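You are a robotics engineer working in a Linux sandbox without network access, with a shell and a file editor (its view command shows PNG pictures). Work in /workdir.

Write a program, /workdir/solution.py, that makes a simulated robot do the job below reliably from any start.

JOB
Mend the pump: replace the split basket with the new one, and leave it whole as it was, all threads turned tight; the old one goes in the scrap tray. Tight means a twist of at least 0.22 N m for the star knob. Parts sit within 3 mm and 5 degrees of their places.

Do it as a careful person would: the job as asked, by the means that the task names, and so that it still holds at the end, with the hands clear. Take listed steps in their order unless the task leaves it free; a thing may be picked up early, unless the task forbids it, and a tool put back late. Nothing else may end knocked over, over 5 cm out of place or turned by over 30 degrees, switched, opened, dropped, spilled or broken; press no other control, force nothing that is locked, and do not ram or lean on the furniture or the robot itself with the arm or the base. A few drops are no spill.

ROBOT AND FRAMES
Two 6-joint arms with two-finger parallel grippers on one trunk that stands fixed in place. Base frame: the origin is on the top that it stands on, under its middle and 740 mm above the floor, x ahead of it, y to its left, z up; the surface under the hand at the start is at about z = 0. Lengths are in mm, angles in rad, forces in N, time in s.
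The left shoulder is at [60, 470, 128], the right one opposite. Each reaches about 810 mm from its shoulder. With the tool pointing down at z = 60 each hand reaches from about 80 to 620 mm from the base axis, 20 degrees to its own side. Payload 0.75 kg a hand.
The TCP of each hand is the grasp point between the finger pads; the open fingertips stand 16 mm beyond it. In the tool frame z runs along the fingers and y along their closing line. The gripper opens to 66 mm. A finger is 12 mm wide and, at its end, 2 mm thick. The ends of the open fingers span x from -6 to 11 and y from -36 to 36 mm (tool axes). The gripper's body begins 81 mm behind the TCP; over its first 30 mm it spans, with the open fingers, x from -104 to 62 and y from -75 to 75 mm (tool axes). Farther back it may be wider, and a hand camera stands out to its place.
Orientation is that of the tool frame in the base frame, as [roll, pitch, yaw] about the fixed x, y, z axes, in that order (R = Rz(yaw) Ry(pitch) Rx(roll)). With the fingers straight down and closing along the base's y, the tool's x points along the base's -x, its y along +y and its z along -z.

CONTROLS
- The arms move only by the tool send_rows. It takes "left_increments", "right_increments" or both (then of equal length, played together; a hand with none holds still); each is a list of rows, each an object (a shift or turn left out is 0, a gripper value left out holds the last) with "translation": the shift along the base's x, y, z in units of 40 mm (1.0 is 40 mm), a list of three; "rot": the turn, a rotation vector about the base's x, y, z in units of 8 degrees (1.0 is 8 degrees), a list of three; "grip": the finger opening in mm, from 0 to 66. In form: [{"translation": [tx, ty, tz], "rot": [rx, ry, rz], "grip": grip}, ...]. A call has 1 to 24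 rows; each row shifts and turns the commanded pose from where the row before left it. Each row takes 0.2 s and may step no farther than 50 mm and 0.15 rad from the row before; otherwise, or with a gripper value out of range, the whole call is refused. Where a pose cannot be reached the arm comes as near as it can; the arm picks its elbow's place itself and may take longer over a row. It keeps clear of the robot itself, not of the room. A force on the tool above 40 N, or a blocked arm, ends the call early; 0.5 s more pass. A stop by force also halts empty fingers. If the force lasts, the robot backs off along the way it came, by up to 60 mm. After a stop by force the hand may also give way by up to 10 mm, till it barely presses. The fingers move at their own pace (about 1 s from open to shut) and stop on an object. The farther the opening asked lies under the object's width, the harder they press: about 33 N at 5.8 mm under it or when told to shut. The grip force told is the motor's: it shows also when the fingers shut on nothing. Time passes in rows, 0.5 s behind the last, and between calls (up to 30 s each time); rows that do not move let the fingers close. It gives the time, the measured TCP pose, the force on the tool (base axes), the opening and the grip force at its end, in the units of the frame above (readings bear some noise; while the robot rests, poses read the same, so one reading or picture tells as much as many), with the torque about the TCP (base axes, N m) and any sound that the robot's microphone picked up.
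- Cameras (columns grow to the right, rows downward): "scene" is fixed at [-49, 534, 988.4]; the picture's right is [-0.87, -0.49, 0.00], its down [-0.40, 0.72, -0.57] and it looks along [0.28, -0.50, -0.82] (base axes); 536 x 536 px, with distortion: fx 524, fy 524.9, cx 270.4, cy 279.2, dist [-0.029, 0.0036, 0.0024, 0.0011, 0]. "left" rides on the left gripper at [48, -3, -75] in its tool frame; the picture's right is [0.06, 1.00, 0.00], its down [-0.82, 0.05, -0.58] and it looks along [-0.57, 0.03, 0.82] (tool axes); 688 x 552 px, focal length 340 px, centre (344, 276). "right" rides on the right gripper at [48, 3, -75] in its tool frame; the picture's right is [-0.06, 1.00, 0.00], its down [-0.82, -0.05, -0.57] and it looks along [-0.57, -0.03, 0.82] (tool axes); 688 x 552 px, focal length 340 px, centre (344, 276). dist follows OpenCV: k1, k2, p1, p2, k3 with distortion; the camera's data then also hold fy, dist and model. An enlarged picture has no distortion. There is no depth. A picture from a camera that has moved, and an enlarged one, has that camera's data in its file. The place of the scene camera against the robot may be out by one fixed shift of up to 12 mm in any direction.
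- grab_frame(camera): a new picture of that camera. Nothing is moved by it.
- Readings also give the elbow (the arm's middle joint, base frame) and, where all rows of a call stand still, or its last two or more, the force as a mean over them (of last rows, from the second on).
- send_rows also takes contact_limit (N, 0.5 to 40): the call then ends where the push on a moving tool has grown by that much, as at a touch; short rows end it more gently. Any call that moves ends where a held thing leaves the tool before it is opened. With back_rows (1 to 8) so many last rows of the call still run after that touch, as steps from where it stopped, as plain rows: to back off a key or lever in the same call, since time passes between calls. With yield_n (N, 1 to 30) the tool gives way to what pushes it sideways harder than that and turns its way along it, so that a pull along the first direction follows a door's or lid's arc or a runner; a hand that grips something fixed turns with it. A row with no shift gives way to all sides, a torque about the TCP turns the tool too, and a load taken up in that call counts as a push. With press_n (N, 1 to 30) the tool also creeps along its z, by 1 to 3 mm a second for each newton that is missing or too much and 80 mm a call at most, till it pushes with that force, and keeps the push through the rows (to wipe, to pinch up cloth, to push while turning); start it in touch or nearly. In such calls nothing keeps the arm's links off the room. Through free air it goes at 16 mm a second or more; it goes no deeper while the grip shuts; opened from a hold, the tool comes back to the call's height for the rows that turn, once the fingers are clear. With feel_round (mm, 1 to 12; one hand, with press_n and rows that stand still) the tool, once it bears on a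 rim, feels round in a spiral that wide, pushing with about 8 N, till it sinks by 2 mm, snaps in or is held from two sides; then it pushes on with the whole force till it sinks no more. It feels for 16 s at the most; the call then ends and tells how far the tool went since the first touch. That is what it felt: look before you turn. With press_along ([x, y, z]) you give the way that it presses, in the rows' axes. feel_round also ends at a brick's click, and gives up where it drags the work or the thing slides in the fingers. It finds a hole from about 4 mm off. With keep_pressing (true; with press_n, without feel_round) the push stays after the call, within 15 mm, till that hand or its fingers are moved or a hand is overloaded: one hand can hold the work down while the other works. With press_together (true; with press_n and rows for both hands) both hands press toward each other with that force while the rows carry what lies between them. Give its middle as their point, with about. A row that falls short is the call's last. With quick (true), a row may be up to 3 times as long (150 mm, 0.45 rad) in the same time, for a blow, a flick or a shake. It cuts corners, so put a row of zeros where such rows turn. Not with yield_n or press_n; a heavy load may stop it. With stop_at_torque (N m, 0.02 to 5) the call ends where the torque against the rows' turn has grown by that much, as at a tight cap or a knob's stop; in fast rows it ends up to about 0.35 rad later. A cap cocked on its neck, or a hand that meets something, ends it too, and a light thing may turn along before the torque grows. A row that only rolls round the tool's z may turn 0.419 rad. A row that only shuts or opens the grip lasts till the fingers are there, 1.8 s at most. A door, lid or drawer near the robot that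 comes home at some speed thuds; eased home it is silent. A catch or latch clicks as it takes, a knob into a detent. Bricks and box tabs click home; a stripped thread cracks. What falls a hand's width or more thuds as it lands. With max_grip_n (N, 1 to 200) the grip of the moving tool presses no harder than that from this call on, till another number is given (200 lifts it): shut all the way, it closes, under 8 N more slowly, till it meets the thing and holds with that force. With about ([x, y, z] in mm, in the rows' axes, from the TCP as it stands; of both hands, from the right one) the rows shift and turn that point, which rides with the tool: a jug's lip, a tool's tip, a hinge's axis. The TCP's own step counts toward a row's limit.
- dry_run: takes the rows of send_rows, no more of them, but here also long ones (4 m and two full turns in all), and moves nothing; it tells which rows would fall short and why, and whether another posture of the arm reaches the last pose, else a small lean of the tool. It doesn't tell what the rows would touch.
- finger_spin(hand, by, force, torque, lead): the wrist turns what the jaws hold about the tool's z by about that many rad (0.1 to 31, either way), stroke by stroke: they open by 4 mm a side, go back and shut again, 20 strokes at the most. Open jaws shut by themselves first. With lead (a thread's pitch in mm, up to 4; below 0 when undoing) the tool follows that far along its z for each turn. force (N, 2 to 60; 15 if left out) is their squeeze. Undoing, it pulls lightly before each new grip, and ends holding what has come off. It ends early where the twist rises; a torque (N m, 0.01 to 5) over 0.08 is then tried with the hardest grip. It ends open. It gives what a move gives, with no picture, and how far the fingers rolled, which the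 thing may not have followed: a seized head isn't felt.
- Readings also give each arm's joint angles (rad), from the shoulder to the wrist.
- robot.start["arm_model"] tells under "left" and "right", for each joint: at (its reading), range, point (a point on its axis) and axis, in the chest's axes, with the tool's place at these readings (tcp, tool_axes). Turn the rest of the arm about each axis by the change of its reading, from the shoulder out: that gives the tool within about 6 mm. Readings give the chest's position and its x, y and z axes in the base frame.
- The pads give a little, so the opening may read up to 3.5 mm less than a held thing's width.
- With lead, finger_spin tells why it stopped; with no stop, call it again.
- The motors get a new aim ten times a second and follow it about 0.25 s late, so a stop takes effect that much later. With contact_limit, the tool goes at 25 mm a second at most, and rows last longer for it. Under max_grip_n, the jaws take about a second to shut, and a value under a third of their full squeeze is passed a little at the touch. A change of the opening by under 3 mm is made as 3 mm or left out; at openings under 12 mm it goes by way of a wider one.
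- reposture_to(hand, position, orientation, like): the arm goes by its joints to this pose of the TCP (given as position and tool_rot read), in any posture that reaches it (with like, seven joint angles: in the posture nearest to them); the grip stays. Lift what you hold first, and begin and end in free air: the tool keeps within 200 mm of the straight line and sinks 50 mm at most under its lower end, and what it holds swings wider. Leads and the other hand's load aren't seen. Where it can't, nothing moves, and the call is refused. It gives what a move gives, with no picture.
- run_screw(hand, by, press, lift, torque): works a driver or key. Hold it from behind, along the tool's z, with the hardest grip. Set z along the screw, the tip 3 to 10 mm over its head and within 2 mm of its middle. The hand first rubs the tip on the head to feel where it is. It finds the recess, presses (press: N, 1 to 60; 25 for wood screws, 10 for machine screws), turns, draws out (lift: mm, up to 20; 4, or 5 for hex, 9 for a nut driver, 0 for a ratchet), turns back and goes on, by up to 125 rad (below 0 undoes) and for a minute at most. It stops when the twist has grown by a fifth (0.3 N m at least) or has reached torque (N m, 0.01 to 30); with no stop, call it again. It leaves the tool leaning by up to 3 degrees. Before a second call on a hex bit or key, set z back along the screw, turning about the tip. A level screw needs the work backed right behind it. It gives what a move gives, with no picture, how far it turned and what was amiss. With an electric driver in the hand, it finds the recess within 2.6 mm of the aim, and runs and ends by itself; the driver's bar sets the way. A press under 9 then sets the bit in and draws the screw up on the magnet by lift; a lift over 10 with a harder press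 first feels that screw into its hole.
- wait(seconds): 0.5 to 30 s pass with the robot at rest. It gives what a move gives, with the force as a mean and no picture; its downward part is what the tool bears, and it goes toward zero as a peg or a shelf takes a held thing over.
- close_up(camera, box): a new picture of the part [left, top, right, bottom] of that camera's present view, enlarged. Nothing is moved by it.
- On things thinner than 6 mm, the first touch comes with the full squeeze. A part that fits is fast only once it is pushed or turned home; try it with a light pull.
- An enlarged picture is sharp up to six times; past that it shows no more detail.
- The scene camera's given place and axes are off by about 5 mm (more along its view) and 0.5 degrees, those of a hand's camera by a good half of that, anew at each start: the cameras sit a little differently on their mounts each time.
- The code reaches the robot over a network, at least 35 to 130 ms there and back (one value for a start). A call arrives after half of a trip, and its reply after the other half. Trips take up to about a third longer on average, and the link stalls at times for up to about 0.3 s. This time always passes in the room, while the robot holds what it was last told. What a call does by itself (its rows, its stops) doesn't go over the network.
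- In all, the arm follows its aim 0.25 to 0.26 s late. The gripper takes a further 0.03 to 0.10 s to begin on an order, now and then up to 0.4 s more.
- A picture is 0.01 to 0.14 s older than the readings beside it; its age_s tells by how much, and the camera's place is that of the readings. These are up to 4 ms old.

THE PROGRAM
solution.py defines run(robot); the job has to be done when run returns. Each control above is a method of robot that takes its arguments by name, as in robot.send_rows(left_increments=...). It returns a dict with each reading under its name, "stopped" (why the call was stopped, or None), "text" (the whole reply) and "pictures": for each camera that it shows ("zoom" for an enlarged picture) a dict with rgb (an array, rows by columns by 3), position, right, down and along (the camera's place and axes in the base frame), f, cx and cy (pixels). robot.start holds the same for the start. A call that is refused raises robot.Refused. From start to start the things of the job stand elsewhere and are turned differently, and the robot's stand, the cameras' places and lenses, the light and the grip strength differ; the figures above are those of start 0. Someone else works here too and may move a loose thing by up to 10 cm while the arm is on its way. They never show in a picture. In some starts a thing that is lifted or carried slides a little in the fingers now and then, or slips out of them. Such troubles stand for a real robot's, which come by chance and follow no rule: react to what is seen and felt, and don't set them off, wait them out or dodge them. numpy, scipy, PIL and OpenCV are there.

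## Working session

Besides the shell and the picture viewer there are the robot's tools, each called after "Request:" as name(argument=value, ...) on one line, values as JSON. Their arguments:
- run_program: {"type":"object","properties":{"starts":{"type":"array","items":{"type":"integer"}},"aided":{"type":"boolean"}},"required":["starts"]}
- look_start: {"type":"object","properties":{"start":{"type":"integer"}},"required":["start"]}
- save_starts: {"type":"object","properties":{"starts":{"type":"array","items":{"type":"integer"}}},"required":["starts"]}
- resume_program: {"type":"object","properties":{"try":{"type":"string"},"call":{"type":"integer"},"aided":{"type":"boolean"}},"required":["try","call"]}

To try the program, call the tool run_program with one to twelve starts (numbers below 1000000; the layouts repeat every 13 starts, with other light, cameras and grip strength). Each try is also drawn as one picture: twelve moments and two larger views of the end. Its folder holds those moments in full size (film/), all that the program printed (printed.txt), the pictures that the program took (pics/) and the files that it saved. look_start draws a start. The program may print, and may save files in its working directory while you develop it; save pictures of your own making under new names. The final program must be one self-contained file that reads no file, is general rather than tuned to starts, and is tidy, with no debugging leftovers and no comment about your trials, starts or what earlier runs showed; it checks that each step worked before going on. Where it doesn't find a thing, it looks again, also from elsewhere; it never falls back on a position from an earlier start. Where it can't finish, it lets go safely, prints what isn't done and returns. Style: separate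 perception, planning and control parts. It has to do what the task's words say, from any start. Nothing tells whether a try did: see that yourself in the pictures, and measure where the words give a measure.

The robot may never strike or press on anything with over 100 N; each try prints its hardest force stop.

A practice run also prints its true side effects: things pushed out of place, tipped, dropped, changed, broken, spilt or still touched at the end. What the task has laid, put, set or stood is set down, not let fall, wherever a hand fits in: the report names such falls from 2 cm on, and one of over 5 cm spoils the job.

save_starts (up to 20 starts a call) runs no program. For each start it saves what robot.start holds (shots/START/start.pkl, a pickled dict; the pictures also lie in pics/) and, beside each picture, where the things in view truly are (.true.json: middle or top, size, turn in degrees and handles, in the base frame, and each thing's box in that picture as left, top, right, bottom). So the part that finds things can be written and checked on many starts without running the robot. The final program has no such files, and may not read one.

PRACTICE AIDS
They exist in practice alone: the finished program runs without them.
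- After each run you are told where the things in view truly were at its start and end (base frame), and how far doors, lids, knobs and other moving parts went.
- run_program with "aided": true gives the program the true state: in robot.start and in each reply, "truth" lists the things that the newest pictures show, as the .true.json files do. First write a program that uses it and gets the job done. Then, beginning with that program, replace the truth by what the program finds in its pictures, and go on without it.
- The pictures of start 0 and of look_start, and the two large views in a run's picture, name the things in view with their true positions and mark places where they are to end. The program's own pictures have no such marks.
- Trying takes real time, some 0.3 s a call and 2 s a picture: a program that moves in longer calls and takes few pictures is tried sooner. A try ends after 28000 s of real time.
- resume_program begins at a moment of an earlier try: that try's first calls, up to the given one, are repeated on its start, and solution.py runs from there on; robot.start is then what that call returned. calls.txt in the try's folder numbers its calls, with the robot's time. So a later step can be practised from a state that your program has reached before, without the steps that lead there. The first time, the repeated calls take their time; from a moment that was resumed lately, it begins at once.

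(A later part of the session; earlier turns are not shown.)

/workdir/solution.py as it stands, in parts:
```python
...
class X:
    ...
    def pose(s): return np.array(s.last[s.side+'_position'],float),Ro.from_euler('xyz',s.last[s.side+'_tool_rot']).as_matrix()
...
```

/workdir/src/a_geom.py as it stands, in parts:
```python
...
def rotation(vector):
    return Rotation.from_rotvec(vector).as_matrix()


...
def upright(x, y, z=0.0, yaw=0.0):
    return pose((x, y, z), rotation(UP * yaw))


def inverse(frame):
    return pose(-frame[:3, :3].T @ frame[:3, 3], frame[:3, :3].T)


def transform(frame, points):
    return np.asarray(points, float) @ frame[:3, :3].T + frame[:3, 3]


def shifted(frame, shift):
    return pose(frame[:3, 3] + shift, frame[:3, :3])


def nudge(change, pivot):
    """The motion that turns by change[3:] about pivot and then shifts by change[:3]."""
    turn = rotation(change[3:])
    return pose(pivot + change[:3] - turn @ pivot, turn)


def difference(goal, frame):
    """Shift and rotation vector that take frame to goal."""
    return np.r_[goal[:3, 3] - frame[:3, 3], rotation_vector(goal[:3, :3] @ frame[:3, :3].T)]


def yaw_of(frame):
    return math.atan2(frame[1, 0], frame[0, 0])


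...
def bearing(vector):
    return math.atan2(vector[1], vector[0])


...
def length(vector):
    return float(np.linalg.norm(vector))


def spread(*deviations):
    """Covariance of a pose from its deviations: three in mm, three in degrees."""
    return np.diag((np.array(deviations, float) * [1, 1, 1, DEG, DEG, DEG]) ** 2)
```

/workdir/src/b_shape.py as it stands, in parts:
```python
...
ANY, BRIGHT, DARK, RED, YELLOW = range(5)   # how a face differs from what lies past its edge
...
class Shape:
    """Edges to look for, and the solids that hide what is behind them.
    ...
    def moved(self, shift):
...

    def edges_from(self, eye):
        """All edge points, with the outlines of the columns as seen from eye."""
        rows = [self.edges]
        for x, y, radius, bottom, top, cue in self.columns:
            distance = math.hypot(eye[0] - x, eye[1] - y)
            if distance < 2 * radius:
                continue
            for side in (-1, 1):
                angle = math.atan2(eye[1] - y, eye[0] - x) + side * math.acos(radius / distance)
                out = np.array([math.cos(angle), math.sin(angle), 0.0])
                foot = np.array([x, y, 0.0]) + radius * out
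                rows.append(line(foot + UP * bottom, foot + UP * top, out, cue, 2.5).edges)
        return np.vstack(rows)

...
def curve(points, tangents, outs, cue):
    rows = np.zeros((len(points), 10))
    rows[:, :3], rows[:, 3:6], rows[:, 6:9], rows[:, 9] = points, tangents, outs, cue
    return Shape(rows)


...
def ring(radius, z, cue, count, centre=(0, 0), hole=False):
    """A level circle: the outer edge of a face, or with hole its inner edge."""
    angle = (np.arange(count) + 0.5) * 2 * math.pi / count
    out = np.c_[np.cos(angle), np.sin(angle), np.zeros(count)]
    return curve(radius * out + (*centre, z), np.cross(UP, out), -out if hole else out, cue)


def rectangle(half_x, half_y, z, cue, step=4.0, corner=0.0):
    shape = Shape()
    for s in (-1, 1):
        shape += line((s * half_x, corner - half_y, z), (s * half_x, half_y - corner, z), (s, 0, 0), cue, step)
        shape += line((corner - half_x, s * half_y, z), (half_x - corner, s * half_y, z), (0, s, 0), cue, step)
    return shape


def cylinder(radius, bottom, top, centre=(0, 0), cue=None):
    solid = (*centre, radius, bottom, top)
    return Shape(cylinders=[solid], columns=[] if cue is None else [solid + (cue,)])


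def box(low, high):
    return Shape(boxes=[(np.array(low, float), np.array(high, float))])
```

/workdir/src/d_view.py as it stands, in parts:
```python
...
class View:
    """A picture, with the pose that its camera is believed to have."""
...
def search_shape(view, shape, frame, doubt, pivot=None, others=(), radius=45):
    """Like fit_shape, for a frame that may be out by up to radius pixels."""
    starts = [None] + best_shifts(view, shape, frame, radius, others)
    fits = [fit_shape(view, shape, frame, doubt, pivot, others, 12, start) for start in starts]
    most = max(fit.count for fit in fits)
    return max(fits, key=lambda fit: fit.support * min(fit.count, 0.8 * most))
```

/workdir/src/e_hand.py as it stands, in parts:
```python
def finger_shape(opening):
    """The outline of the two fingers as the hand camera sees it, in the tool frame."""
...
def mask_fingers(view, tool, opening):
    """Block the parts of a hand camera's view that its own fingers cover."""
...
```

```bash
cd /workdir
cat > src/g_kin.py <<'E'

# =============================================================================
# Planning: what an arm can reach
# =============================================================================

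DOWN = np.diag([-1.0, 1.0, -1.0])


def turn_y(angle):
    c, s = math.cos(angle), math.sin(angle)
    return np.array([[c, 0, s], [0, 1, 0], [-s, 0, c]])


def turn_z(angle):
    c, s = math.cos(angle), math.sin(angle)
    return np.array([[c, -s, 0], [s, c, 0], [0, 0, 1]])


def pointing(heading, tilt):
    """Tool axes with the fingers leaning from straight down toward heading, closing across it."""
    return turn_z(heading) @ turn_y(-tilt) @ DOWN


class Chain:
    """One arm's links.  Angles: waist, shoulder, elbow bend, forearm roll, wrist bend, wrist roll."""

    def __init__(self, start, side):
        model = start["arm_model"][side]
        points = np.array(model["point"]) + start["chest position"]
        tcp = np.array(model["tcp"]) + start["chest position"]
        self.shoulder = points[1]
        self.upper, self.fore, self.hand = (length(points[3] - points[1]), length(points[5] - points[3]),
                                            length(tcp - points[5]))
        used = [0, 1, 3, 4, 5, 6]
        zero = self.angles(pose(tcp, Rotation.from_matrix(np.array(model["tool_axes"]).T).as_matrix()))
        zero = (zero - np.array(model["at"])[used]) * [0, 1, 1, 0, 1, 0]
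        self.low, self.high = np.array(model["range"])[used].T + zero

    def wrist_offset(self, tool):
        return tool[:3, 3] - self.hand * tool[:3, 2] - self.shoulder

    def angles(self, tool):
        offset = self.wrist_offset(tool)
        span = min(length(offset), self.upper + self.fore - 1e-3)
        bend = math.acos(max(-1.0, (span ** 2 - self.upper ** 2 - self.fore ** 2) / (2 * self.upper * self.fore)))
        shoulder = (math.atan2(math.hypot(offset[0], offset[1]), offset[2])
                    - math.atan2(self.fore * math.sin(bend), self.upper + self.fore * math.cos(bend)))
        rest = (turn_z(bearing(offset)) @ turn_y(shoulder + bend)).T @ tool[:3, :3]
        return np.array([bearing(offset), shoulder, bend, math.atan2(rest[1, 2], rest[0, 2]),
                         math.acos(np.clip(rest[2, 2], -1, 1)), math.atan2(rest[2, 1], -rest[2, 0])])

    def links(self, q):
        """Joint axes, points on them, and the tool's pose."""
        waist = turn_z(q[0])
        fore = waist @ turn_y(q[1] + q[2])
        rolled = fore @ turn_z(q[3])
        axes = rolled @ turn_y(q[4]) @ turn_z(q[5])
        elbow = self.shoulder + self.upper * (waist @ turn_y(q[1]))[:, 2]
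        wrist = elbow + self.fore * fore[:, 2]
        return (np.array([UP, waist[:, 1], waist[:, 1], fore[:, 2], rolled[:, 1], axes[:, 2]]),
                np.array([self.shoulder, self.shoulder, elbow, wrist, wrist, wrist]),
                pose(wrist + self.hand * axes[:, 2], axes))

    def tool(self, q):
        return self.links(q)[2]

    def jacobian(self, q):
        axes, points, tool = self.links(q)
        return np.vstack([np.cross(axes, tool[:3, 3] - points).T, axes.T])

    def ease(self, tool):
        """How well a pose is within reach: 1 is comfortable, below 0 is out of reach."""
        q = self.angles(tool)
        span = length(self.wrist_offset(tool))
        return min(1.0, (self.upper + self.fore - 4 - span) / 30, (span - 220) / 60, (q[4] - 0.35) / 0.3,
                   (min((q - self.low).min(), (self.high - q).min()) - 0.04) / 0.15)

E
cat > src/f_error.py <<'E'

# =============================================================================
# Perception: where a hand truly is
# =============================================================================


class HandError:
    """Learns how far the true tool pose lies from the one the motors read.

    A Gaussian process over the joint angles: joint offsets, sag under the arm's own
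    weight and under a load, a shift of the whole frame, and a small local remainder.
    """

    def __init__(self, chain):
        self.chain = chain
        self.postures, self.bases, self.errors, self.noises = [], [], [], []
        self.gram = np.zeros((0, 0))

    def basis(self, q, load):
        axes, points, tool = self.chain.links(q)
        jacobian = self.chain.jacobian(q)
        masses = [(points[1] + points[2]) / 2, (points[2] + points[3]) / 2, (points[3] + tool[:3, 3]) / 2]
        carried = [[], masses, masses[1:], masses[2:], masses[2:], []]
        weight = np.array([sum(np.cross(m - p, -UP) @ a for m in ms) for a, p, ms in zip(axes, points, carried)])
        frame = np.eye(6)
        frame[:3, 3:] = np.cross(np.eye(3), tool[:3, 3] - self.chain.shoulder).T
        own = np.kron(np.eye(2), tool[:3, :3])
        return np.hstack([jacobian * 1.6 * DEG,
                          jacobian * weight * [0, 1 / 700, 1 / 400, 1 / 100, 1 / 100, 0] * 0.6 * DEG,
                          jacobian * -jacobian[2] * load / 2000 * 0.5 * DEG,
                          frame * [5, 5, 2, 0.2 * DEG, 0.2 * DEG, 0.5 * DEG],
                          own * [0.7, 0.7, 0.7, 0.3 * DEG, 0.3 * DEG, 0.3 * DEG]])

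    @staticmethod
    def local(q, other):
        return math.exp(-0.5 * float((((q - other) / [0.3, 0.3, 0.4, 0.5, 0.4, 1.0]) ** 2).sum())) * spread(
            0.8, 0.8, 0.8, 0.2, 0.2, 0.2)

    def links_to(self, q, basis):
        blocks = [basis @ b.T + self.local(q, p) for p, b in zip(self.postures, self.bases)]
        return np.hstack(blocks) if blocks else np.zeros((6, 0))

    def predict(self, q, load):
        """The error at q, as a nudge about the TCP, and its covariance."""
        basis = self.basis(q, load)
        links = self.links_to(q, basis)
        doubt = basis @ basis.T + self.local(q, q)
        if not self.errors:
            return np.zeros(6), doubt
        gain = np.linalg.solve(self.gram, links.T).T
        return gain @ np.concatenate(self.errors), doubt - gain @ links.T

    def learn(self, q, load, error, noise):
        basis = self.basis(q, load)
        links = self.links_to(q, basis)
        self.gram = np.block([[self.gram, links.T], [links, basis @ basis.T + self.local(q, q) + noise]])
        self.postures.append(q)
        self.bases.append(basis)
        self.errors.append(error)

E
cat > src/k_arm.py <<'E'

# =============================================================================
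# Control: one arm
# =============================================================================

OPEN = 66.0
SLACK = np.array([3.0, 14.0, 7.0, 4.0, 4.0, 3.0]) / 1000   # how far each joint trails its aim, rad


class Failure(Exception):
    """A step did not work."""


class Arm:
    """Moves one arm in true poses, making up for its joints' friction and its pose error."""

    def __init__(self, robot, side):
        self.robot, self.side = robot, side
        self.chain = Chain(robot.start, side)
        self.error = HandError(self.chain)
        self.reply = robot.start
        self.mount = inverse(self.read) @ View(robot.start["pictures"][side]).frame
        self.lead = np.zeros(6)    # the joints' aims less their angles
        self.load = 0.0            # weight in the hand, N

    # --- readings ---

    def reading(self, name):
        return self.reply[f"{self.side}_{name}"]

    @property
    def read(self):
        return pose(self.reading("position"), Rotation.from_euler("xyz", self.reading("tool_rot")).as_matrix())

    @property
    def q(self):
        return self.chain.angles(self.read)

    @property
    def opening(self):
        return self.reading("gripper_width")

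    @property
    def tool(self):
        """The true pose of the tool, as well as it is known."""
        read = self.read
        return nudge(self.error.predict(self.q, self.load)[0], read[:3, 3]) @ read

    def to_read(self, tool):
        """What the motors read when the tool truly is at this pose."""
        read = tool
        for _ in range(2):
            error = self.error.predict(self.chain.angles(read), self.load)[0]
            read = pose(tool[:3, 3] - error[:3], rotation(-error[3:]) @ tool[:3, :3])
        return read

    # --- commands ---

    def send(self, steps, grip=None, **options):
        """Play pose steps as rows; gives why the call was stopped, if it was."""
        rows = [{"translation": [float(v) for v in step[:3] / 40], "rot": [float(v) for v in step[3:] / (8 * DEG)]}
                for step in steps]
        if grip is not None:
            rows[0]["grip"] = float(grip)
        for first in range(0, len(rows), 24):
            self.reply = self.robot.send_rows(**{f"{self.side}_increments": rows[first:first + 24]}, **options)
            if self.reply["stopped"]:
                break
        return self.reply["stopped"]

    def follow(self, path, free=True, rest=1, **options):
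        """Follow poses as the motors read them, each joint's aim leading it by its slack."""
        begin = self.q
        expected, aims = begin.copy(), [begin + self.lead]
        lead = np.clip(self.lead, -SLACK, SLACK)
        for waypoint in path:
            wanted = self.chain.angles(waypoint)
            moves = np.abs(wanted - expected) > 0.0008
            lead = np.where(moves, np.sign(wanted - expected) * SLACK, lead)
            expected = np.where(moves, wanted, expected)
            aims.append(expected + lead)
        poses = [self.chain.tool(aim) for aim in aims]
        steps = []
        for before, after in zip(poses, poses[1:]):
            step = difference(after, before)
            parts = math.ceil(max(length(step[:3]) / 48, length(step[3:]) / 0.145, 1e-9))
            steps += [step / parts] * parts
        stopped = self.send(steps + [np.zeros(6)] * rest, **options)
        self.lead = np.zeros(6) if stopped else aims[-1] - self.q
        if free:
            self.lead = np.clip(self.lead, -SLACK, SLACK)
        return stopped

    def move(self, goal, pace=30.0, **options):
        """Move the tool straight to a true pose, at most pace mm a row."""
        begin = self.read
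        change = difference(self.to_read(goal), begin)
        count = max(1, math.ceil(1.3 * max(length(change[:3]) / pace, length(change[3:]) / min(0.12, pace / 150))))
        shares = np.arange(1, count + 1) / count
        shares = shares - 0.05 * np.sin(2 * math.pi * shares)
        return self.follow([nudge(change * share, begin[:3, 3]) @ begin for share in shares], **options)

    def settle(self, goal, within=1.0, tries=5, point=(0, 0, 0), angle=0.8 * DEG):
        """Creep up to a true pose until a point of the tool is within so many mm of its place."""
        for _ in range(tries):
            tool = self.tool
            miss = length(transform(goal, point) - transform(tool, point))
            if miss < within and length(difference(goal, tool)[3:]) < angle:
                return True
            self.move(goal, pace=12)
        return False

    def grip(self, opening, force=None, rows=1):
        options = {} if force is None else {"max_grip_n": force}
        self.send([np.zeros(6)] * rows, grip=opening, **options)
        return self.opening

    # --- camera ---

    def view(self):
        """A new picture from the hand's camera, with the fingers masked out."""
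        tool = self.tool
        view = View(self.robot.grab_frame(camera=self.side)["pictures"][self.side], tool @ self.mount)
        mask_fingers(view, tool, self.opening)
        return view

    def calibrate_mount(self, picture):
        """Find how the camera sits on the hand from the outline of the fingers."""
        view = View(picture, self.mount)
        fit = search_shape(view, finger_shape(self.opening), np.eye(4), spread(2.5, 2.5, 2.5, 0.3, 0.3, 0.3), radius=24)
        if fit.support > 0.7:
            self.mount = inverse(fit.frame) @ self.mount
        return fit.support

    def locate(self, view, shape, frame, others=(), learn=True):
        """Find the hand's true pose from a fixed shape in its picture; gives the fit in the view."""
        tool, read = self.tool, self.read
        doubt = self.error.predict(self.q, self.load)[1] + spread(1, 1, 1, 0.3, 0.3, 0.3)
        radius = int(np.clip(1200 * math.sqrt(np.trace(doubt[3:, 3:])), 15, 75))
        fit = search_shape(view, shape, frame, doubt, tool[:3, 3], others, radius)
        if learn and fit.support > 0.55 and fit.count > 50:
            noise = np.linalg.inv(fit.information / 3 + np.linalg.inv(100 * doubt)) + spread(0.15, 0.15, 0.15, 0.05, 0.05, 0.05)
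            self.error.learn(self.q, self.load, difference(frame @ inverse(fit.frame) @ tool, read), noise)
        return fit

E
cat > src/c_parts.py <<'E'

# =============================================================================
# Perception: the parts.  Each frame lies in the middle of the part's underside;
# the pump's lies on the table under the strainer pot, x toward the motor.
# =============================================================================

STUD_Y = 84.0
BASKET_Z, LID_Z, BAR_Z, KNOB_Z = 53.0, 158.0, 209.0, 223.0


def star(z):
    def outline(a):
        return (18.43 + 1.52 * np.cos(6 * a))[:, None] * np.c_[np.cos(a), np.sin(a), np.zeros(len(a))]
    angle = (np.arange(60) + 0.5) * math.pi / 30
    tangent = outline(angle + 1e-3) - outline(angle - 1e-3)
    tangent /= np.linalg.norm(tangent, axis=1)[:, None]
    return curve(outline(angle) + UP * z, tangent, np.cross(tangent, UP), RED)


KNOB = star(26.9) + star(15.1) + cylinder(18, 14, 27.5) + cylinder(10.7, 0, 13, cue=RED)
BAR = rectangle(100, 13, 14, ANY, 5) + box((-100, -13, 0), (100, 13, 14))
LID = (ring(65.9, 13.4, ANY, 72) + ring(47.9, 13.4, ANY, 48) + cylinder(66, 6, 13.4) + cylinder(40, 13, 29)
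       + cylinder(17.6, 32, 51, cue=ANY))
PUMP = (ring(27, 174.4, BRIGHT, 36, (97.9, 0)) + ring(16.7, 174.4, BRIGHT, 24, (97.9, 0), hole=True)
        + cylinder(6.5, 175, 209, (0, STUD_Y), ANY) + cylinder(6.5, 175, 209, (0, -STUD_Y), ANY))

E
python3 - <<'E'
import re
p='/workdir/src/b_shape.py';s=open(p).read()
s=s.replace('''    def edges_from(''','''    def turned(self):
        """The shape turned by a quarter turn about its z axis."""
        edges = self.edges.copy()
        for first in (0, 3, 6):
            edges[:, first], edges[:, first + 1] = -self.edges[:, first + 1], self.edges[:, first]

        def turn(c):
            return (-c[1], c[0]) + tuple(c[2:])
        return Shape(edges, [turn(c) for c in self.cylinders],
                     [(np.array([-high[1], low[0], low[2]]), np.array([-low[1], high[0], high[2]]))
                      for low, high in self.boxes], [turn(c) for c in self.columns])

    def edges_from(''')
open(p,'w').write(s)
E
cat > dev/x.py <<'E'

import pickle,time
np.set_printoptions(precision=1,suppress=True,linewidth=200)
class Rec:
    """logs calls; keeps notes in a file instead of stdout"""
    def __init__(s,robot):
        s.r=robot;s.start=robot.start;s.Refused=robot.Refused;s.log=[];s.truth=robot.start.get('truth');s.np=0
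    def __getattr__(s,name):
        f=getattr(s.r,name)
        def g(**k):
            r=f(**k)
            if 'truth' in r:s.truth=r['truth']
            s.log.append((name,k,{a:(b if a!='pictures' else {c:{x:y for x,y in p.items() if x!='rgb'} for c,p in b.items()}) for a,b in r.items()},None,None))
            return r
        return g
    def save(s): pickle.dump(s.log,open('log.pkl','wb'))
NOTE=open('notes.txt','w')
def note(*a): print(*a,file=NOTE,flush=True)
def things(R,name): return [t for t in R.truth if t['name']==name and 'centre' in t]
def tinfo(R,name): return [(t['centre'],t['yaw'],t['tilt']) for t in things(R,name)]
def show(a,tag,goal=None):
    d='' if goal is None else np.r_[difference(a.tool,goal)[:3],np.degrees(difference(a.tool,goal)[3:])]
    note(len(a.robot.log),tag,'p',a.tool[:3,3],d,'F',a.reading('force'),'T',a.reading('torque'),'w',a.opening,a.reading('finger_force'),a.reply['stopped'] or '',[l for l in a.reply['text'].split('\n') if not l.startswith(('left','right','t:','chest'))] or '')
def true_pump(R):
    k=things(R,'strainer lid')[0];return upright(*k['centre'][:2],0,k['yaw']*DEG)
def whole(knobs=(-1,1),bar=True,lid=True):
    sh=PUMP
    if lid: sh=sh+LID.moved((0,0,LID_Z))
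    if bar: sh=sh+BAR.turned().moved((0,0,BAR_Z))
    for s in knobs: sh=sh+KNOB.moved((0,s*STUD_Y,KNOB_Z))
    return sh
def at(point,heading,tilt,g=(2.5,0,3)):
    R=pointing(heading,tilt);return pose(np.array(point)-R@np.array(g,float),R)
def run(robot):
    R=Rec(robot)
    try: main(R)
    finally: R.save()
E
cat > dev/e4.py <<'E'
def main(R):
    a=Arm(R,'left');note('mount',a.calibrate_mount(R.start['pictures']['left']))
    F=true_pump(R);K=transform(F,(0,84,244))
    head=yaw_of(F)+60*DEG*round((bearing(K-a.chain.shoulder)-yaw_of(F))/(60*DEG))
    tilt=20*DEG
    for dz in(70,35):
        g=at(K+UP*dz,head,tilt);a.move(g);show(a,'hover',g)
        f=a.locate(a.view(),whole(),F);note('fit',f.support,f.count);show(a,'located',g)
    for i in range(4): a.move(g,pace=12);show(a,'settle',g)
    a.grip(50)
    g=at(K,head,tilt);a.move(g,pace=8);show(a,'down',g)
    for i in range(3): a.move(g,pace=12);show(a,'settle',g)
    f=a.locate(a.view(),whole(),F);note('fit',f.support,f.count);show(a,'located',g)
    for n in range(4):
        a.grip(0);show(a,'grip',at(K,head,tilt))
        for i in range(1 if n else 6):
            a.follow([a.to_read(at(K,head+DEG*x,tilt)) for x in (range(5,61,5) if n else (10*i+5,10*i+10))],free=False);show(a,'turn',at(K,head+(60 if n else 10*i+10)*DEG,tilt))
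        a.view();note(tinfo(R,'star knob'))
        a.grip(50)
        a.follow([a.to_read(at(K,head+DEG*x,tilt)) for x in range(55,-1,-5)]);show(a,'back',at(K,head,tilt))
        a.settle(at(K,head,tilt))
E
cat > mk.sh <<'E'
#!/bin/sh
cd /workdir; cat $(ls src/*.py | grep -v z_main) dev/x.py "$@" > solution.py
E
chmod +x mk.sh; ./mk.sh dev/e4.py
```

```text
(no output)
```

Request:
run_program(starts=[1], aided=true)

```text
start 1: the program ran to its end; ended at 64 s after 45 calls; force stops 0; side effects: none; picture: runs/007_start1/film.png
truly, at the start (base frame, mm): pool pump middle [179.0, 27.0, 117.0], turned -92.0 degrees; new basket middle [367.0, -331.0, 64.0], turned -114.0 degrees; strainer lid middle [183.0, 100.0, 184.0], turned -92.0 degrees; clamp bar middle [183.0, 100.0, 216.0], turned -2.0 degrees; star knob middle [99.0, 103.0, 237.0], turned -92.0 degrees; star knob middle [266.0, 96.0, 237.0], turned -92.0 degrees; split basket middle [183.0, 100.0, 117.0], turned -92.0 degrees; scrap tray top [420.0, -12.0, 4.0], turned 120.0 degrees
truly, at the end (base frame, mm): pool pump middle [179.0, 27.0, 117.0], turned -92.0 degrees; new basket middle [367.0, -331.0, 64.0], turned -114.0 degrees; strainer lid middle [183.0, 100.0, 184.0], turned -92.0 degrees; clamp bar middle [183.0, 100.0, 216.0], turned -2.0 degrees; star knob middle [99.0, 103.0, 237.0], turned -92.0 degrees; star knob middle [266.0, 96.0, 238.0], turned 149.0 degrees; split basket middle [183.0, 100.0, 117.0], turned -92.0 degrees; scrap tray top [420.0, -12.0, 4.0], turned 120.0 degrees; scrap tray middle [420.0, -12.0, 18.0], turned 120.0 degrees; leaflet middle [665.0, 242.0, 133.0], turned -90.0 degrees
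```

```bash
cd /workdir; cat > last.sh <<'E'
#!/bin/sh
ls -d /workdir/runs/* | tail -1
E
chmod +x last.sh; cat $(./last.sh)/notes.txt
```

```text
mount 0.9841269841269841
1 hover p [266.2  94.7 314.3] [-1.9 -1.7 -3.4  0.4  0.5  0. ] F [0.5, -0.2, 1.9] T [0.12, 0.06, 0.03] w 66.1 0.0  
fit 0.8448275862068966 116
2 located p [270.9 101.3 313.5] [ 2.8  4.9 -4.2  1.9  0.4  0. ] F [0.5, -0.2, 1.9] T [0.12, 0.06, 0.03] w 66.1 0.0  
3 hover p [267.7  95.2 276.1] [-0.4 -1.2 -6.6  0.6  0.3 -0.3] F [3.2, -5.3, 2.4] T [0.12, 0.04, -0.02] w 66.1 0.0  
fit 0.8461538461538461 130
4 located p [267.9  94.8 276.2] [-0.1 -1.6 -6.4  0.8  0.3 -0.2] F [3.2, -5.3, 2.4] T [0.12, 0.04, -0.02] w 66.1 0.0  
5 settle p [267.7  96.2 282.6] [-0.3 -0.2 -0.1 -0.2 -0.1  0.1] F [0.3, -2.8, 1.2] T [0.12, 0.03, 0.02] w 66.1 0.2  
6 settle p [268.4  97.6 282.3] [ 0.3  1.2 -0.4 -0.2  0.1  0. ] F [-0.9, 1.7, -1.3] T [-0.15, 0.02, -0.06] w 66.1 0.1  
7 settle p [268.   97.1 282.6] [-0.1  0.7 -0.1  0.1  0.1  0. ] F [-2.4, 3.6, -2.5] T [-0.14, -0.02, -0.01] w 66.1 0.0  
8 settle p [267.7  96.7 282.9] [-0.4  0.3  0.2 -0.   0.2 -0. ] F [-1.5, 4.3, -2.1] T [0.05, 0.06, 0.0] w 66.1 0.0  
10 down p [266.5  96.4 247.2] [-1.6  0.  -0.4  0.2 -0.  -0. ] F [2.2, -4.4, 2.0] T [0.1, 0.1, 0.0] w 50.2 0.1  
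11 settle p [266.6  96.  247.6] [-1.5 -0.4 -0.   0.  -0.1 -0.1] F [0.9, -1.6, -1.4] T [0.1, 0.01, 0.03] w 50.2 0.0  
12 settle p [269.2  96.7 247.6] [ 1.1  0.3 -0.1 -0.2  0.1  0.1] F [-1.1, 2.0, -0.9] T [0.08, 0.07, 0.03] w 50.2 0.1  
13 settle p [270.   97.1 248. ] [ 1.9  0.8  0.3 -0.1 -0.2  0.1] F [-0.8, 2.9, -1.9] T [-0.1, -0.03, -0.05] w 50.2 0.0  
fit 0.7480916030534351 131
14 located p [270.2  97.  247.6] [ 2.1  0.6 -0.  -0.  -0.   0.1] F [-0.8, 2.9, -1.9] T [-0.1, -0.03, -0.05] w 50.2 0.0  
15 grip p [268.9  96.  247.8] [ 0.8 -0.4  0.2 -0.1  0.2  0.1] F [-2.3, 2.3, -0.4] T [-0.29, 0.13, -0.08] w 38.4 26.8  
16 turn p [268.8  96.3 247.9] [ 0.7 -0.3  0.2 -0.2 -0.3  0.2] F [1.3, 0.3, 0.1] T [-0.73, 0.13, -0.09] w 38.4 26.9  
17 turn p [268.9  96.6 247.8] [ 0.6 -0.2  0.1 -0.2 -0.7  0.1] F [0.3, 1.3, -0.2] T [-0.78, 0.16, -0.12] w 38.4 27.0  
18 turn p [268.9  96.9 247.8] [ 0.7 -0.1  0.1  0.1 -0.9  0.4] F [0.1, 2.6, 0.2] T [-0.85, -0.02, -0.1] w 38.4 26.5  
19 turn p [268.7  97.5 247.6] [ 0.5  0.2 -0.1  0.3 -0.9  0.3] F [-0.8, 2.6, 0.0] T [-0.78, -0.1, -0.1] w 38.4 26.9  
20 turn p [268.6  97.9 247.6] [ 0.4  0.4 -0.1  0.7 -0.9  0.5] F [-1.0, 3.1, -0.4] T [-0.71, -0.14, -0.09] w 38.4 26.6  
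21 turn p [268.5  98.1 247.7] [ 0.3  0.4 -0.   1.  -0.8  0.7] F [-2.4, 5.6, -0.3] T [-0.74, -0.43, -0.08] w 38.4 26.7  
[([99.0, 103.0, 237.0], -92.0, 0), ([266.0, 96.0, 238.0], -32.0, 0)]
24 back p [268.   96.9 245.8] [-0.1  0.5 -1.9  0.4  0.1 -0.1] F [2.2, -4.1, 3.2] T [0.14, 0.01, 0.04] w 50.5 0.0  
26 grip p [268.3  96.3 247.4] [ 0.2 -0.1 -0.3 -0.2  0.1 -0.3] F [-0.5, -2.8, -0.9] T [0.31, -0.25, 0.07] w 38.4 26.6  
27 turn p [268.1  97.7 247. ] [-0.1  0.  -0.7  1.3 -0.8  0.7] F [-4.9, 7.5, 0.0] T [-0.56, -0.46, -0.13] w 38.4 26.7  
[([99.0, 103.0, 237.0], -92.0, 0), ([266.0, 96.0, 238.0], 29.0, 0)]
30 back p [269.6  97.6 247.4] [ 1.5  1.2 -0.2 -0.1 -0.3  0.4] F [1.5, -5.1, 1.9] T [0.15, 0.01, 0.03] w 50.5 0.0  
35 grip p [268.8  95.9 246.7] [ 0.7 -0.5 -1.  -0.2  0.   0. ] F [-0.2, 0.2, 5.7] T [0.0, 0.1, 0.02] w 38.4 26.4  
36 turn p [268.6  97.9 247. ] [ 0.4  0.2 -0.7  1.5 -1.   0.4] F [-1.4, 9.5, -8.0] T [-0.71, -0.41, -0.09] w 38.4 27.0  
[([99.0, 103.0, 237.0], -92.0, 0), ([266.0, 96.0, 238.0], 89.0, 0)]
39 back p [267.7  95.5 246. ] [-0.4 -0.9 -1.7  0.2 -0.2  0. ] F [1.9, -5.1, 2.1] T [0.14, 0.02, 0.04] w 50.5 0.1  
41 grip p [267.7  96.5 248. ] [-0.4  0.1  0.4 -0.   0.3  0. ] F [1.4, -5.1, -0.5] T [0.29, -0.11, 0.07] w 38.4 26.7  
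42 turn p [267.8  97.5 247.8] [-0.4 -0.2  0.1  1.3 -0.8  0.5] F [-3.6, 6.0, -1.4] T [-0.72, -0.32, -0.11] w 38.4 27.4  
[([99.0, 103.0, 237.0], -92.0, 0), ([266.0, 96.0, 238.0], 149.0, 0)]
45 back p [268.1  97.1 247.7] [ 0.   0.7 -0.   0.2  0.2 -0. ] F [1.3, -5.5, 1.4] T [0.13, 0.04, 0.03] w 50.5 0.0  
```

```bash
cd /workdir && cat > dev/e5.py <<'E'
def main(R):
    a=Arm(R,'left');note('mount',a.calibrate_mount(R.start['pictures']['left']))
    F=true_pump(R);K=transform(F,(0,-84,244))
    head=yaw_of(F)+60*DEG*round((bearing(K-a.chain.shoulder)-yaw_of(F))/(60*DEG))
    for dz in(70,35):
        g=at(K+UP*dz,head,0);a.move(g)
        f=a.locate(a.view(),whole(),F)
    a.settle(g);a.grip(50);g=at(K,head,0,(0,0,3));a.move(g,pace=8);a.settle(g);show(a,'down',g)
    for n in range(6):
        a.reply=R.finger_spin(hand='left',by=-2*math.pi,lead=-1.5,force=20);show(a,'spin',g)
        a.view();note(tinfo(R,'star knob'))
        if a.opening<42:break
    a.lead[:]=0
    a.move(shifted(a.tool,UP*40),pace=8);show(a,'lift');a.view();note(tinfo(R,'star knob'))
    def put(x,y,h,tilt,z):
        a.move(shifted(a.tool,UP*(300-a.tool[2,3])));a.move(at((x,y,300),h,tilt));g=at((x,y,z+12),h,tilt);a.move(g);a.settle(g);show(a,'over',g);a.view()
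        a.send([np.zeros(6)]*6,press_n=3,press_along=[0,0,-1]);show(a,'pressed',g);a.lead[:]=0
        a.view();a.grip(60);a.move(shifted(a.tool,UP*60));show(a,'up');a.view();note(tinfo(R,'star knob'));a.move(shifted(a.tool,UP*(300-a.tool[2,3])))
    put(330,330,-.5,0,21)
    K=transform(F,(0,84,244));tilt=20*DEG
    head=yaw_of(F)+60*DEG*round((bearing(K-a.chain.shoulder)-yaw_of(F))/(60*DEG))-60*DEG
    g=at(K+UP*45,head,tilt);a.move(g);a.locate(a.view(),whole((1,)),F);a.settle(g);a.grip(50)
    a.move(at(K,head,tilt),pace=8);a.settle(at(K,head,tilt))
    for n in range(20):
        a.grip(0)
        a.follow([a.to_read(at(K+UP*x/240,head+DEG*x,tilt)) for x in range(6,121,6)],free=False);K=K+UP*.5;g=at(K,head+120*DEG,tilt);show(a,'turn',g)
        a.follow([a.to_read(shifted(g,UP*z)) for z in(3,6,9)],free=False);show(a,'pull',g)
        note(tinfo(R,'star knob'))
        if a.tool[2,3]-g[2,3]>6:break
        a.follow([a.to_read(g)],free=False)
        a.grip(50)
        a.follow([a.to_read(at(K,head+DEG*x,tilt)) for x in range(114,-1,-6)])
        a.settle(at(K,head,tilt),1.5,2)
    a.move(shifted(a.tool,UP*20),pace=8);show(a,'lift');a.view();note(tinfo(R,'star knob'))
    put(400,330,-.4,tilt,21)
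    for p,h,t in(((183,100,290),-90,15),((266,96,260),-90,25),((230,96,260),0,10)):
        a.move(at(p,h*DEG,t*DEG));a.view()
    R.close_up(camera='left',box=[244,50,444,250])
E
./mk.sh dev/e5.py
```

```text
(no output)
```

Request:
run_program(starts=[1], aided=true)

```text
start 1: the program ran to its end; ended at 734 s after 214 calls; force stops 0; side effects: none; picture: runs/008_start1/film.png
truly, at the start (base frame, mm): pool pump middle [179.0, 27.0, 117.0], turned -92.0 degrees; new basket middle [367.0, -331.0, 64.0], turned -114.0 degrees; strainer lid middle [183.0, 100.0, 184.0], turned -92.0 degrees; clamp bar middle [183.0, 100.0, 216.0], turned -2.0 degrees; star knob middle [99.0, 103.0, 237.0], turned -92.0 degrees; star knob middle [266.0, 96.0, 237.0], turned -92.0 degrees; split basket middle [183.0, 100.0, 117.0], turned -92.0 degrees; scrap tray top [420.0, -12.0, 4.0], turned 120.0 degrees
truly, at the end (base frame, mm): pool pump middle [208.0, 17.0, 117.0], turned -101.0 degrees; new basket middle [367.0, -331.0, 64.0], turned -114.0 degrees; strainer lid middle [223.0, 89.0, 184.0], turned -101.0 degrees; clamp bar middle [222.0, 89.0, 216.0], turned -11.0 degrees; star knob middle [140.0, 105.0, 245.0], turned -96.0 degrees; star knob middle [305.0, 72.0, 240.0], turned -57.0 degrees; split basket middle [223.0, 89.0, 117.0], turned -101.0 degrees; scrap tray top [420.0, -12.0, 4.0], turned 120.0 degrees; scrap tray middle [420.0, -12.0, 18.0], turned 120.0 degrees
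```

```bash
cd /workdir; cat $(./last.sh)/notes.txt
```

```text
mount 0.9841269841269841
8 down p [ 99.1 102.7 246.8] [ 0.1 -0.2 -0.2  0.2 -0.   0. ] F [0.1, -5.0, 2.4] T [0.1, 0.06, 0.01] w 50.2 0.0  
9 spin p [ 96.9 102.7 239.3] [-2.1 -0.2 -7.7 -1.6 -0.3 -1.9] F [-0.1, -0.6, 1.0] T [0.01, 0.01, 0.0] w 66.1 0.1  ['fingers rolled: -6.283', 'strokes: 4']
[([98.0, 105.0, 239.0], -94.0, 0), ([266.0, 96.0, 237.0], -93.0, 0)]
11 spin p [ 88.2 100.7 239.1] [-10.9  -2.3  -7.9  -1.4  -0.3  -3.7] F [-0.2, -1.8, 1.5] T [0.04, 0.02, -0.01] w 66.1 0.0  ['fingers rolled: -6.283', 'strokes: 4']
[([89.0, 100.0, 240.0], -88.0, 0), ([257.0, 95.0, 237.0], -92.0, 0)]
13 spin p [ 90.1  94.  246.4] [-8.9 -8.9 -0.6 -1.4  0.2 64.3] F [1.0, -2.3, 1.9] T [0.13, 0.04, 0.01] w 65.7 0.1  ['fingers rolled: -6.283', 'strokes: 4']
[([86.0, 97.0, 241.0], -89.0, 0), ([254.0, 92.0, 237.0], -92.0, 0)]
15 spin p [ 86.5  96.8 241.6] [-12.6  -6.1  -5.4  -1.2  -0.8  62.3] F [0.2, -1.1, 1.5] T [0.16, -0.01, 0.0] w 65.7 0.1  ['fingers rolled: -6.283', 'strokes: 4']
[([85.0, 98.0, 242.0], -89.0, 0), ([253.0, 92.0, 237.0], -92.0, 0)]
17 spin p [ 90.  100.5 243.5] [ -9.1  -2.4  -3.5  -1.2  -1.  122.3] F [0.4, 2.1, -1.9] T [-0.12, 0.03, 0.01] w 66.1 0.1  ['fingers rolled: -6.283', 'strokes: 6']
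[([85.0, 98.0, 244.0], -90.0, 0), ([253.0, 92.0, 237.0], -92.0, 0)]
19 spin p [ 88.8  99.  239.5] [-10.3  -3.9  -7.5  -0.2  -1.  119.8] F [-1.4, -0.8, 1.4] T [0.08, -0.02, 0.02] w 66.1 0.1  ['fingers rolled: -6.283', 'strokes: 3']
[([85.0, 98.0, 245.0], -85.0, 0), ([253.0, 92.0, 237.0], -92.0, 0)]
21 lift p [ 88.6  98.6 276.9]  F [-0.3, 5.2, -4.1] T [-0.13, -0.01, 0.0] w 66.1 0.1  
[([85.0, 98.0, 245.0], -85.0, 0), ([253.0, 92.0, 237.0], -92.0, 0)]
28 over p [332.4 328.7  36.3] [ 0.2 -0.1  0.3  0.1 -0.2  0.2] F [2.8, -1.7, -2.0] T [-0.03, 0.06, 0.05] w 66.1 0.0  
30 pressed p [334.4 326.7  34.4] [ 2.2 -2.1 -1.6 -0.5 -1.2 -0. ] F [1.9, -0.6, 0.7] T [0.02, 0.1, 0.04] w 66.1 0.1  
33 up p [334.5 326.6  92.3]  F [0.9, -1.0, -3.2] T [-0.04, -0.1, 0.03] w 60.0 0.1  
[([85.0, 98.0, 245.0], -85.0, 0), ([253.0, 92.0, 237.0], -92.0, 0)]
48 turn p [262.6  93.  238.6] [-5.5 -4.7 -9.6  3.2  1.1  0.1] F [-3.3, 4.9, -11.6] T [-0.97, -0.57, -0.07] w 37.6 25.7  
49 pull p [262.1  90.2 241.7] [-6.  -7.5 -6.5  3.7  1.7  0.1] F [-4.8, 3.4, -23.7] T [-0.8, -0.46, -0.03] w 37.6 25.9  
[([90.0, 96.0, 248.0], -86.0, 1), ([257.0, 87.0, 241.0], 28.0, 1)]
56 turn p [261.6  96.  241. ] [-6.5 -1.7 -7.7  2.1  0.   0.4] F [-1.2, 9.5, -7.4] T [-0.83, -0.36, -0.09] w 37.2 26.7  
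57 pull p [258.3  93.5 245.1] [-9.8 -4.2 -3.6  2.4  0.6  0.4] F [-3.3, 6.6, -18.5] T [-0.72, -0.36, -0.07] w 37.2 27.0  
[([86.0, 95.0, 247.0], -85.0, 2), ([254.0, 91.0, 245.0], 121.0, 2)]
64 turn p [262.1  92.3 243.9] [-6.  -5.4 -5.3  2.9 -0.7 -0.2] F [-0.2, 9.4, -12.9] T [-0.86, -0.27, -0.13] w 36.5 26.6  
65 pull p [260.   89.5 247.2] [-8.1 -8.2 -2.   3.3 -0.1 -0. ] F [-3.2, 7.8, -17.5] T [-0.62, -0.45, -0.04] w 36.5 26.7  
[([87.0, 96.0, 247.0], -86.0, 3), ([255.0, 86.0, 248.0], -141.0, 3)]
72 turn p [261.1  91.6 242.7] [-7.  -6.1 -7.   1.5 -0.2 -0. ] F [1.3, 6.9, -4.6] T [-1.02, -0.16, -0.11] w 37.2 27.1  
73 pull p [258.9  90.8 244.5] [-9.2 -6.9 -5.2  2.3  0.2  0. ] F [-1.8, 6.5, -12.0] T [-0.8, -0.31, 0.0] w 37.2 26.6  
[([89.0, 97.0, 246.0], -87.0, 2), ([257.0, 89.0, 245.0], -102.0, 2)]
79 turn p [260.6  94.5 242.3] [-7.5 -3.2 -7.8  2.2 -0.4 -0.3] F [0.7, 9.9, -6.4] T [-0.8, -0.3, -0.08] w 37.2 26.8  
80 pull p [258.4  91.2 246. ] [-9.8 -6.5 -4.2  2.2  0.2 -0.4] F [-3.4, 7.0, -12.2] T [-0.75, -0.29, -0.04] w 37.2 27.8  
[([87.0, 96.0, 247.0], -86.0, 2), ([254.0, 89.0, 247.0], -55.0, 2)]
87 turn p [259.5  94.4 246.5] [-8.7 -3.3 -4.2  2.4 -1.1  0.1] F [1.2, 9.9, -11.7] T [-0.72, -0.28, -0.14] w 37.2 25.3  
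88 pull p [257.9  90.5 250.4] [-10.3  -7.2  -0.3   2.8  -0.4  -0.3] F [0.1, 3.6, -13.1] T [-0.42, -0.27, 0.03] w 37.2 25.6  
[([84.0, 95.0, 248.0], -87.0, 3), ([252.0, 87.0, 250.0], 2.0, 3)]
95 turn p [258.2  92.4 247.4] [-9.9 -5.3 -3.7  1.7 -1.  -0.6] F [1.9, 6.6, -10.1] T [-0.54, -0.33, -0.13] w 37.6 26.5  
96 pull p [257.   91.4 249.2] [-11.1  -6.3  -2.    2.2  -0.4  -0.4] F [-1.9, 7.7, -16.6] T [-0.51, -0.19, -0.08] w 37.6 27.0  
[([86.0, 101.0, 243.0], -88.0, 3), ([254.0, 90.0, 246.0], 41.0, 3)]
103 turn p [255.7  92.5 243.5] [-12.4  -5.2  -8.2   1.8  -0.9  -0.2] F [-0.2, 9.3, -13.2] T [-0.77, -0.3, -0.11] w 37.2 27.1  
104 pull p [254.4  89.5 246.6] [-13.7  -8.2  -5.1   2.   -0.3  -0.3] F [-1.4, 6.1, -17.0] T [-0.65, -0.29, -0.12] w 37.2 26.5  
[([85.0, 96.0, 247.0], -88.0, 2), ([253.0, 89.0, 248.0], 65.0, 2)]
111 turn p [260.2  92.6 246. ] [-7.9 -5.1 -6.2  2.7 -0.7 -0. ] F [-0.4, 9.3, -6.8] T [-0.7, -0.32, -0.1] w 37.2 25.7  
112 pull p [257.   90.4 249.6] [-11.2  -7.3  -2.6   2.9  -0.1   0. ] F [-2.5, 6.1, -19.9] T [-0.56, -0.45, -0.06] w 37.2 25.8  
[([84.0, 95.0, 248.0], -88.0, 3), ([252.0, 87.0, 250.0], 92.0, 3)]
118 turn p [259.4  92.4 248.1] [-8.8 -5.3 -4.5  1.3 -1.1 -0.2] F [1.2, 4.5, -2.9] T [-0.62, -0.24, -0.12] w 37.6 26.8  
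119 pull p [256.9  91.8 250.5] [-11.2  -5.9  -2.2   2.2  -0.2  -0.4] F [-1.8, 7.6, -15.8] T [-0.56, -0.2, -0.08] w 37.6 27.1  
[([86.0, 100.0, 243.0], -90.0, 3), ([254.0, 90.0, 246.0], 132.0, 3)]
126 turn p [258.6  90.6 247.3] [-9.6 -7.  -5.9  1.  -1.3 -0.8] F [3.0, 4.6, -2.0] T [-0.51, -0.3, -0.07] w 38.0 26.1  
127 pull p [255.   90.8 249.9] [-13.1  -6.9  -3.3   1.9  -0.5  -0.5] F [-1.7, 8.1, -10.3] T [-0.55, -0.15, -0.09] w 37.6 25.8  
[([86.0, 100.0, 243.0], -91.0, 3), ([254.0, 90.0, 246.0], 158.0, 3)]
134 turn p [258.5  91.2 249.9] [-9.6 -6.5 -3.8 -0.4 -1.1 -1. ] F [2.8, -2.3, 0.4] T [-0.62, -0.22, -0.18] w 37.6 26.9  
135 pull p [256.1  91.1 251.2] [-12.   -6.5  -2.5   0.6  -0.2  -0.7] F [0.9, -0.6, -6.3] T [-0.61, -0.28, -0.03] w 37.6 27.4  
[([86.0, 100.0, 243.0], -92.0, 3), ([254.0, 90.0, 246.0], 162.0, 3)]
142 turn p [261.2  94.  247.9] [-6.9 -3.7 -6.3  1.9 -1.3 -0.6] F [1.0, 11.5, -3.3] T [-0.56, -0.37, -0.13] w 37.6 26.8  
143 pull p [259.7  90.6 251.6] [-8.4 -7.  -2.6  1.9 -0.4 -0.8] F [-1.1, 9.1, -15.1] T [-0.5, -0.3, -0.11] w 37.6 26.8  
[([88.0, 100.0, 242.0], -93.0, 4), ([256.0, 89.0, 248.0], 161.0, 4)]
150 turn p [264.1  98.3 251. ] [-4.   0.7 -3.7  1.9 -1.  -0.1] F [2.2, 14.6, -7.0] T [-0.42, -0.28, -0.28] w 35.7 27.4  
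151 pull p [262.9  95.1 254.7] [-5.2 -2.6 -0.   1.6 -0.6 -0.1] F [0.6, 10.9, -11.5] T [-0.5, -0.32, -0.21] w 35.7 27.1  
[([80.0, 94.0, 246.0], -91.0, 6), ([248.0, 87.0, 258.0], -156.0, 6)]
158 turn p [262.1  97.  249. ] [-6.  -0.6 -6.2  1.3 -1.4  0.2] F [2.1, 12.4, -3.7] T [-0.79, -0.24, -0.14] w 36.9 26.9  
159 pull p [260.9  94.6 251.3] [-7.2 -3.1 -3.9  2.  -0.9  0.2] F [0.1, 9.2, -8.9] T [-0.59, -0.43, -0.04] w 36.9 26.9  
[([86.0, 95.0, 245.0], -87.0, 4), ([254.0, 91.0, 252.0], -158.0, 4)]
166 turn p [261.2  95.6 251.3] [-6.9 -2.  -4.4  1.2 -1.4 -0.3] F [3.7, 10.6, -2.4] T [-0.63, -0.43, -0.12] w 37.6 27.5  
167 pull p [258.6  94.8 253.7] [-9.5 -2.9 -2.   1.7 -0.6 -0.2] F [-0.2, 11.1, -11.9] T [-0.55, -0.26, -0.13] w 37.6 26.6  
[([86.0, 99.0, 242.0], -89.0, 5), ([254.0, 92.0, 251.0], -170.0, 5)]
174 turn p [260.2  95.9 248.7] [-8.  -1.8 -7.5  1.4 -0.3 -0.2] F [0.1, 11.4, -4.8] T [-0.67, -0.15, -0.17] w 35.3 27.2  
175 pull p [258.3  92.3 252.3] [-9.9 -5.4 -3.8  1.7  0.3 -0.2] F [-0.8, 8.8, -15.8] T [-0.51, -0.27, -0.15] w 35.3 26.9  
[([83.0, 98.0, 242.0], -89.0, 6), ([251.0, 88.0, 256.0], 166.0, 6)]
182 turn p [267.3  94.2 251.9] [-0.8 -3.5 -4.8  2.  -0.1 -0.4] F [-1.6, 5.5, -1.7] T [-0.1, -0.08, -0.05] w 0.0 21.2  
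183 pull p [267.9  95.7 261.4] [-0.2 -2.   4.7  2.  -0.4 -0.1] F [-1.7, 5.7, -2.9] T [-0.12, -0.02, -0.07] w 0.0 21.0  
[([127.0, 104.0, 245.0], -93.0, 0), ([293.0, 81.0, 240.0], -148.0, 0)]
190 turn p [267.5  96.1 259.5] [-0.6 -1.6  2.3  2.6 -0.3 -0.1] F [-1.3, 4.9, -2.3] T [-0.07, -0.09, -0.05] w 0.0 21.0  
191 pull p [268.7  96.8 266.9] [ 0.6 -0.9  9.7  2.7 -0.6  0.1] F [-1.7, 5.3, -2.3] T [-0.13, 0.0, -0.01] w 0.0 21.3  
[([140.0, 105.0, 245.0], -96.0, 0), ([305.0, 72.0, 240.0], -60.0, 0)]
192 lift p [270.4  96.1 288. ]  F [-2.0, 6.1, -3.4] T [-0.12, 0.0, -0.03] w 0.0 21.2  
[([140.0, 105.0, 245.0], -96.0, 0), ([305.0, 72.0, 240.0], -60.0, 0)]
200 over p [401.3 330.4  37. ] [ 0.1  0.9  0.3  0.3 -0.   0.3] F [0.4, 1.0, -3.2] T [-0.08, -0.13, 0.02] w 0.0 21.9  
202 pressed p [406.1 328.2  38.9] [ 4.9 -1.3  2.3 -0.4 -1.4  0.3] F [1.4, -0.1, 1.4] T [0.04, 0.13, -0.01] w 0.0 21.2  
205 up p [403.6 327.4  91.6]  F [-0.3, 0.2, -2.6] T [-0.07, -0.12, 0.04] w 60.4 0.1  
[([140.0, 105.0, 245.0], -96.0, 0), ([305.0, 72.0, 240.0], -60.0, 0)]
```

```bash
cd /workdir
cat > dev/e6.py <<'E'
def main(R):
    a=Arm(R,'left');c=a.chain
    r=R.dry_run(left_increments=[{'translation':[1,0,0]},{'translation':[20,0,0]}]);note(r['text'])
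    def rep(T):
        a.reply=R.reposture_to(hand='left',position=list(T[:3,3]),orientation=list(Rotation.from_matrix(T[:3,:3]).as_euler('xyz')))
        note('repost',a.reply['t'],(a.q-c.angles(T))*1000,np.array(a.reading('joint angles')))
    def go(q0,q1,n=1):
        st=difference(c.tool(q1),c.tool(q0));m=max(n,math.ceil(max(length(st[:3])/40,length(st[3:])/.14)))
        a.send([st/m]*m+[np.zeros(6)]);return (a.q-c.angles(c.tool(q1)))*1000
    for p,tilt in(([300,100,330],15),([330,330,120],0)):
        T=at(p,bearing(np.array(p)-c.shoulder),tilt*DEG);rep(T);q=c.angles(T)
        for sg in(1,-1,1,-1):
            out=[]
            for k in range(3):
                q1=q+sg*np.array([.03,-.04,.04,.03,.03,.03]);out.append(go(q,q1,2));q=q1
            note(sg,*out)
        z=c.tool(q)[:3,2]
        for tot in(2.9,-5.8,2.9):
            n=math.ceil(abs(tot)/.41);a.send([np.r_[0,0,0,z*tot/n]]*n+[np.zeros(6)]);q[5]+=tot
            note('roll',a.reply['t'],a.reply['stopped'],(a.q-q)*1000)
        for j in(0,3,4):
            out=[]
            for sg in(1,1,1,1,1,1,-1,-1,-1,-1,-1,-1,-1,-1):
                q1=q.copy();q1[j]+=sg*.002;out.append(go(q,q1)[j]);q=q1
            note('joint',j,np.array(out))
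E
./mk.sh dev/e6.py
```

```text
(no output)
```

Request:
run_program(starts=[1], aided=true)

```text
start 1: the program ran to its end; ended at 141 s after 117 calls; force stops 0; side effects: none; picture: runs/009_start1/film.png
truly, at the start (base frame, mm): pool pump middle [179.0, 27.0, 117.0], turned -92.0 degrees; new basket middle [367.0, -331.0, 64.0], turned -114.0 degrees; strainer lid middle [183.0, 100.0, 184.0], turned -92.0 degrees; clamp bar middle [183.0, 100.0, 216.0], turned -2.0 degrees; star knob middle [99.0, 103.0, 237.0], turned -92.0 degrees; star knob middle [266.0, 96.0, 237.0], turned -92.0 degrees; split basket middle [183.0, 100.0, 117.0], turned -92.0 degrees; scrap tray top [420.0, -12.0, 4.0], turned 120.0 degrees
truly, at the end (base frame, mm): pool pump middle [179.0, 27.0, 117.0], turned -92.0 degrees; new basket middle [367.0, -331.0, 64.0], turned -114.0 degrees; strainer lid middle [183.0, 100.0, 184.0], turned -92.0 degrees; clamp bar middle [183.0, 100.0, 216.0], turned -2.0 degrees; star knob middle [99.0, 103.0, 237.0], turned -92.0 degrees; star knob middle [266.0, 96.0, 237.0], turned -92.0 degrees; split basket middle [183.0, 100.0, 117.0], turned -92.0 degrees; scrap tray top [420.0, -12.0, 4.0], turned 120.0 degrees; leaflet middle [665.0, 242.0, 133.0], turned -90.0 degrees; scrap tray middle [420.0, -12.0, 18.0], turned 120.0 degrees
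```

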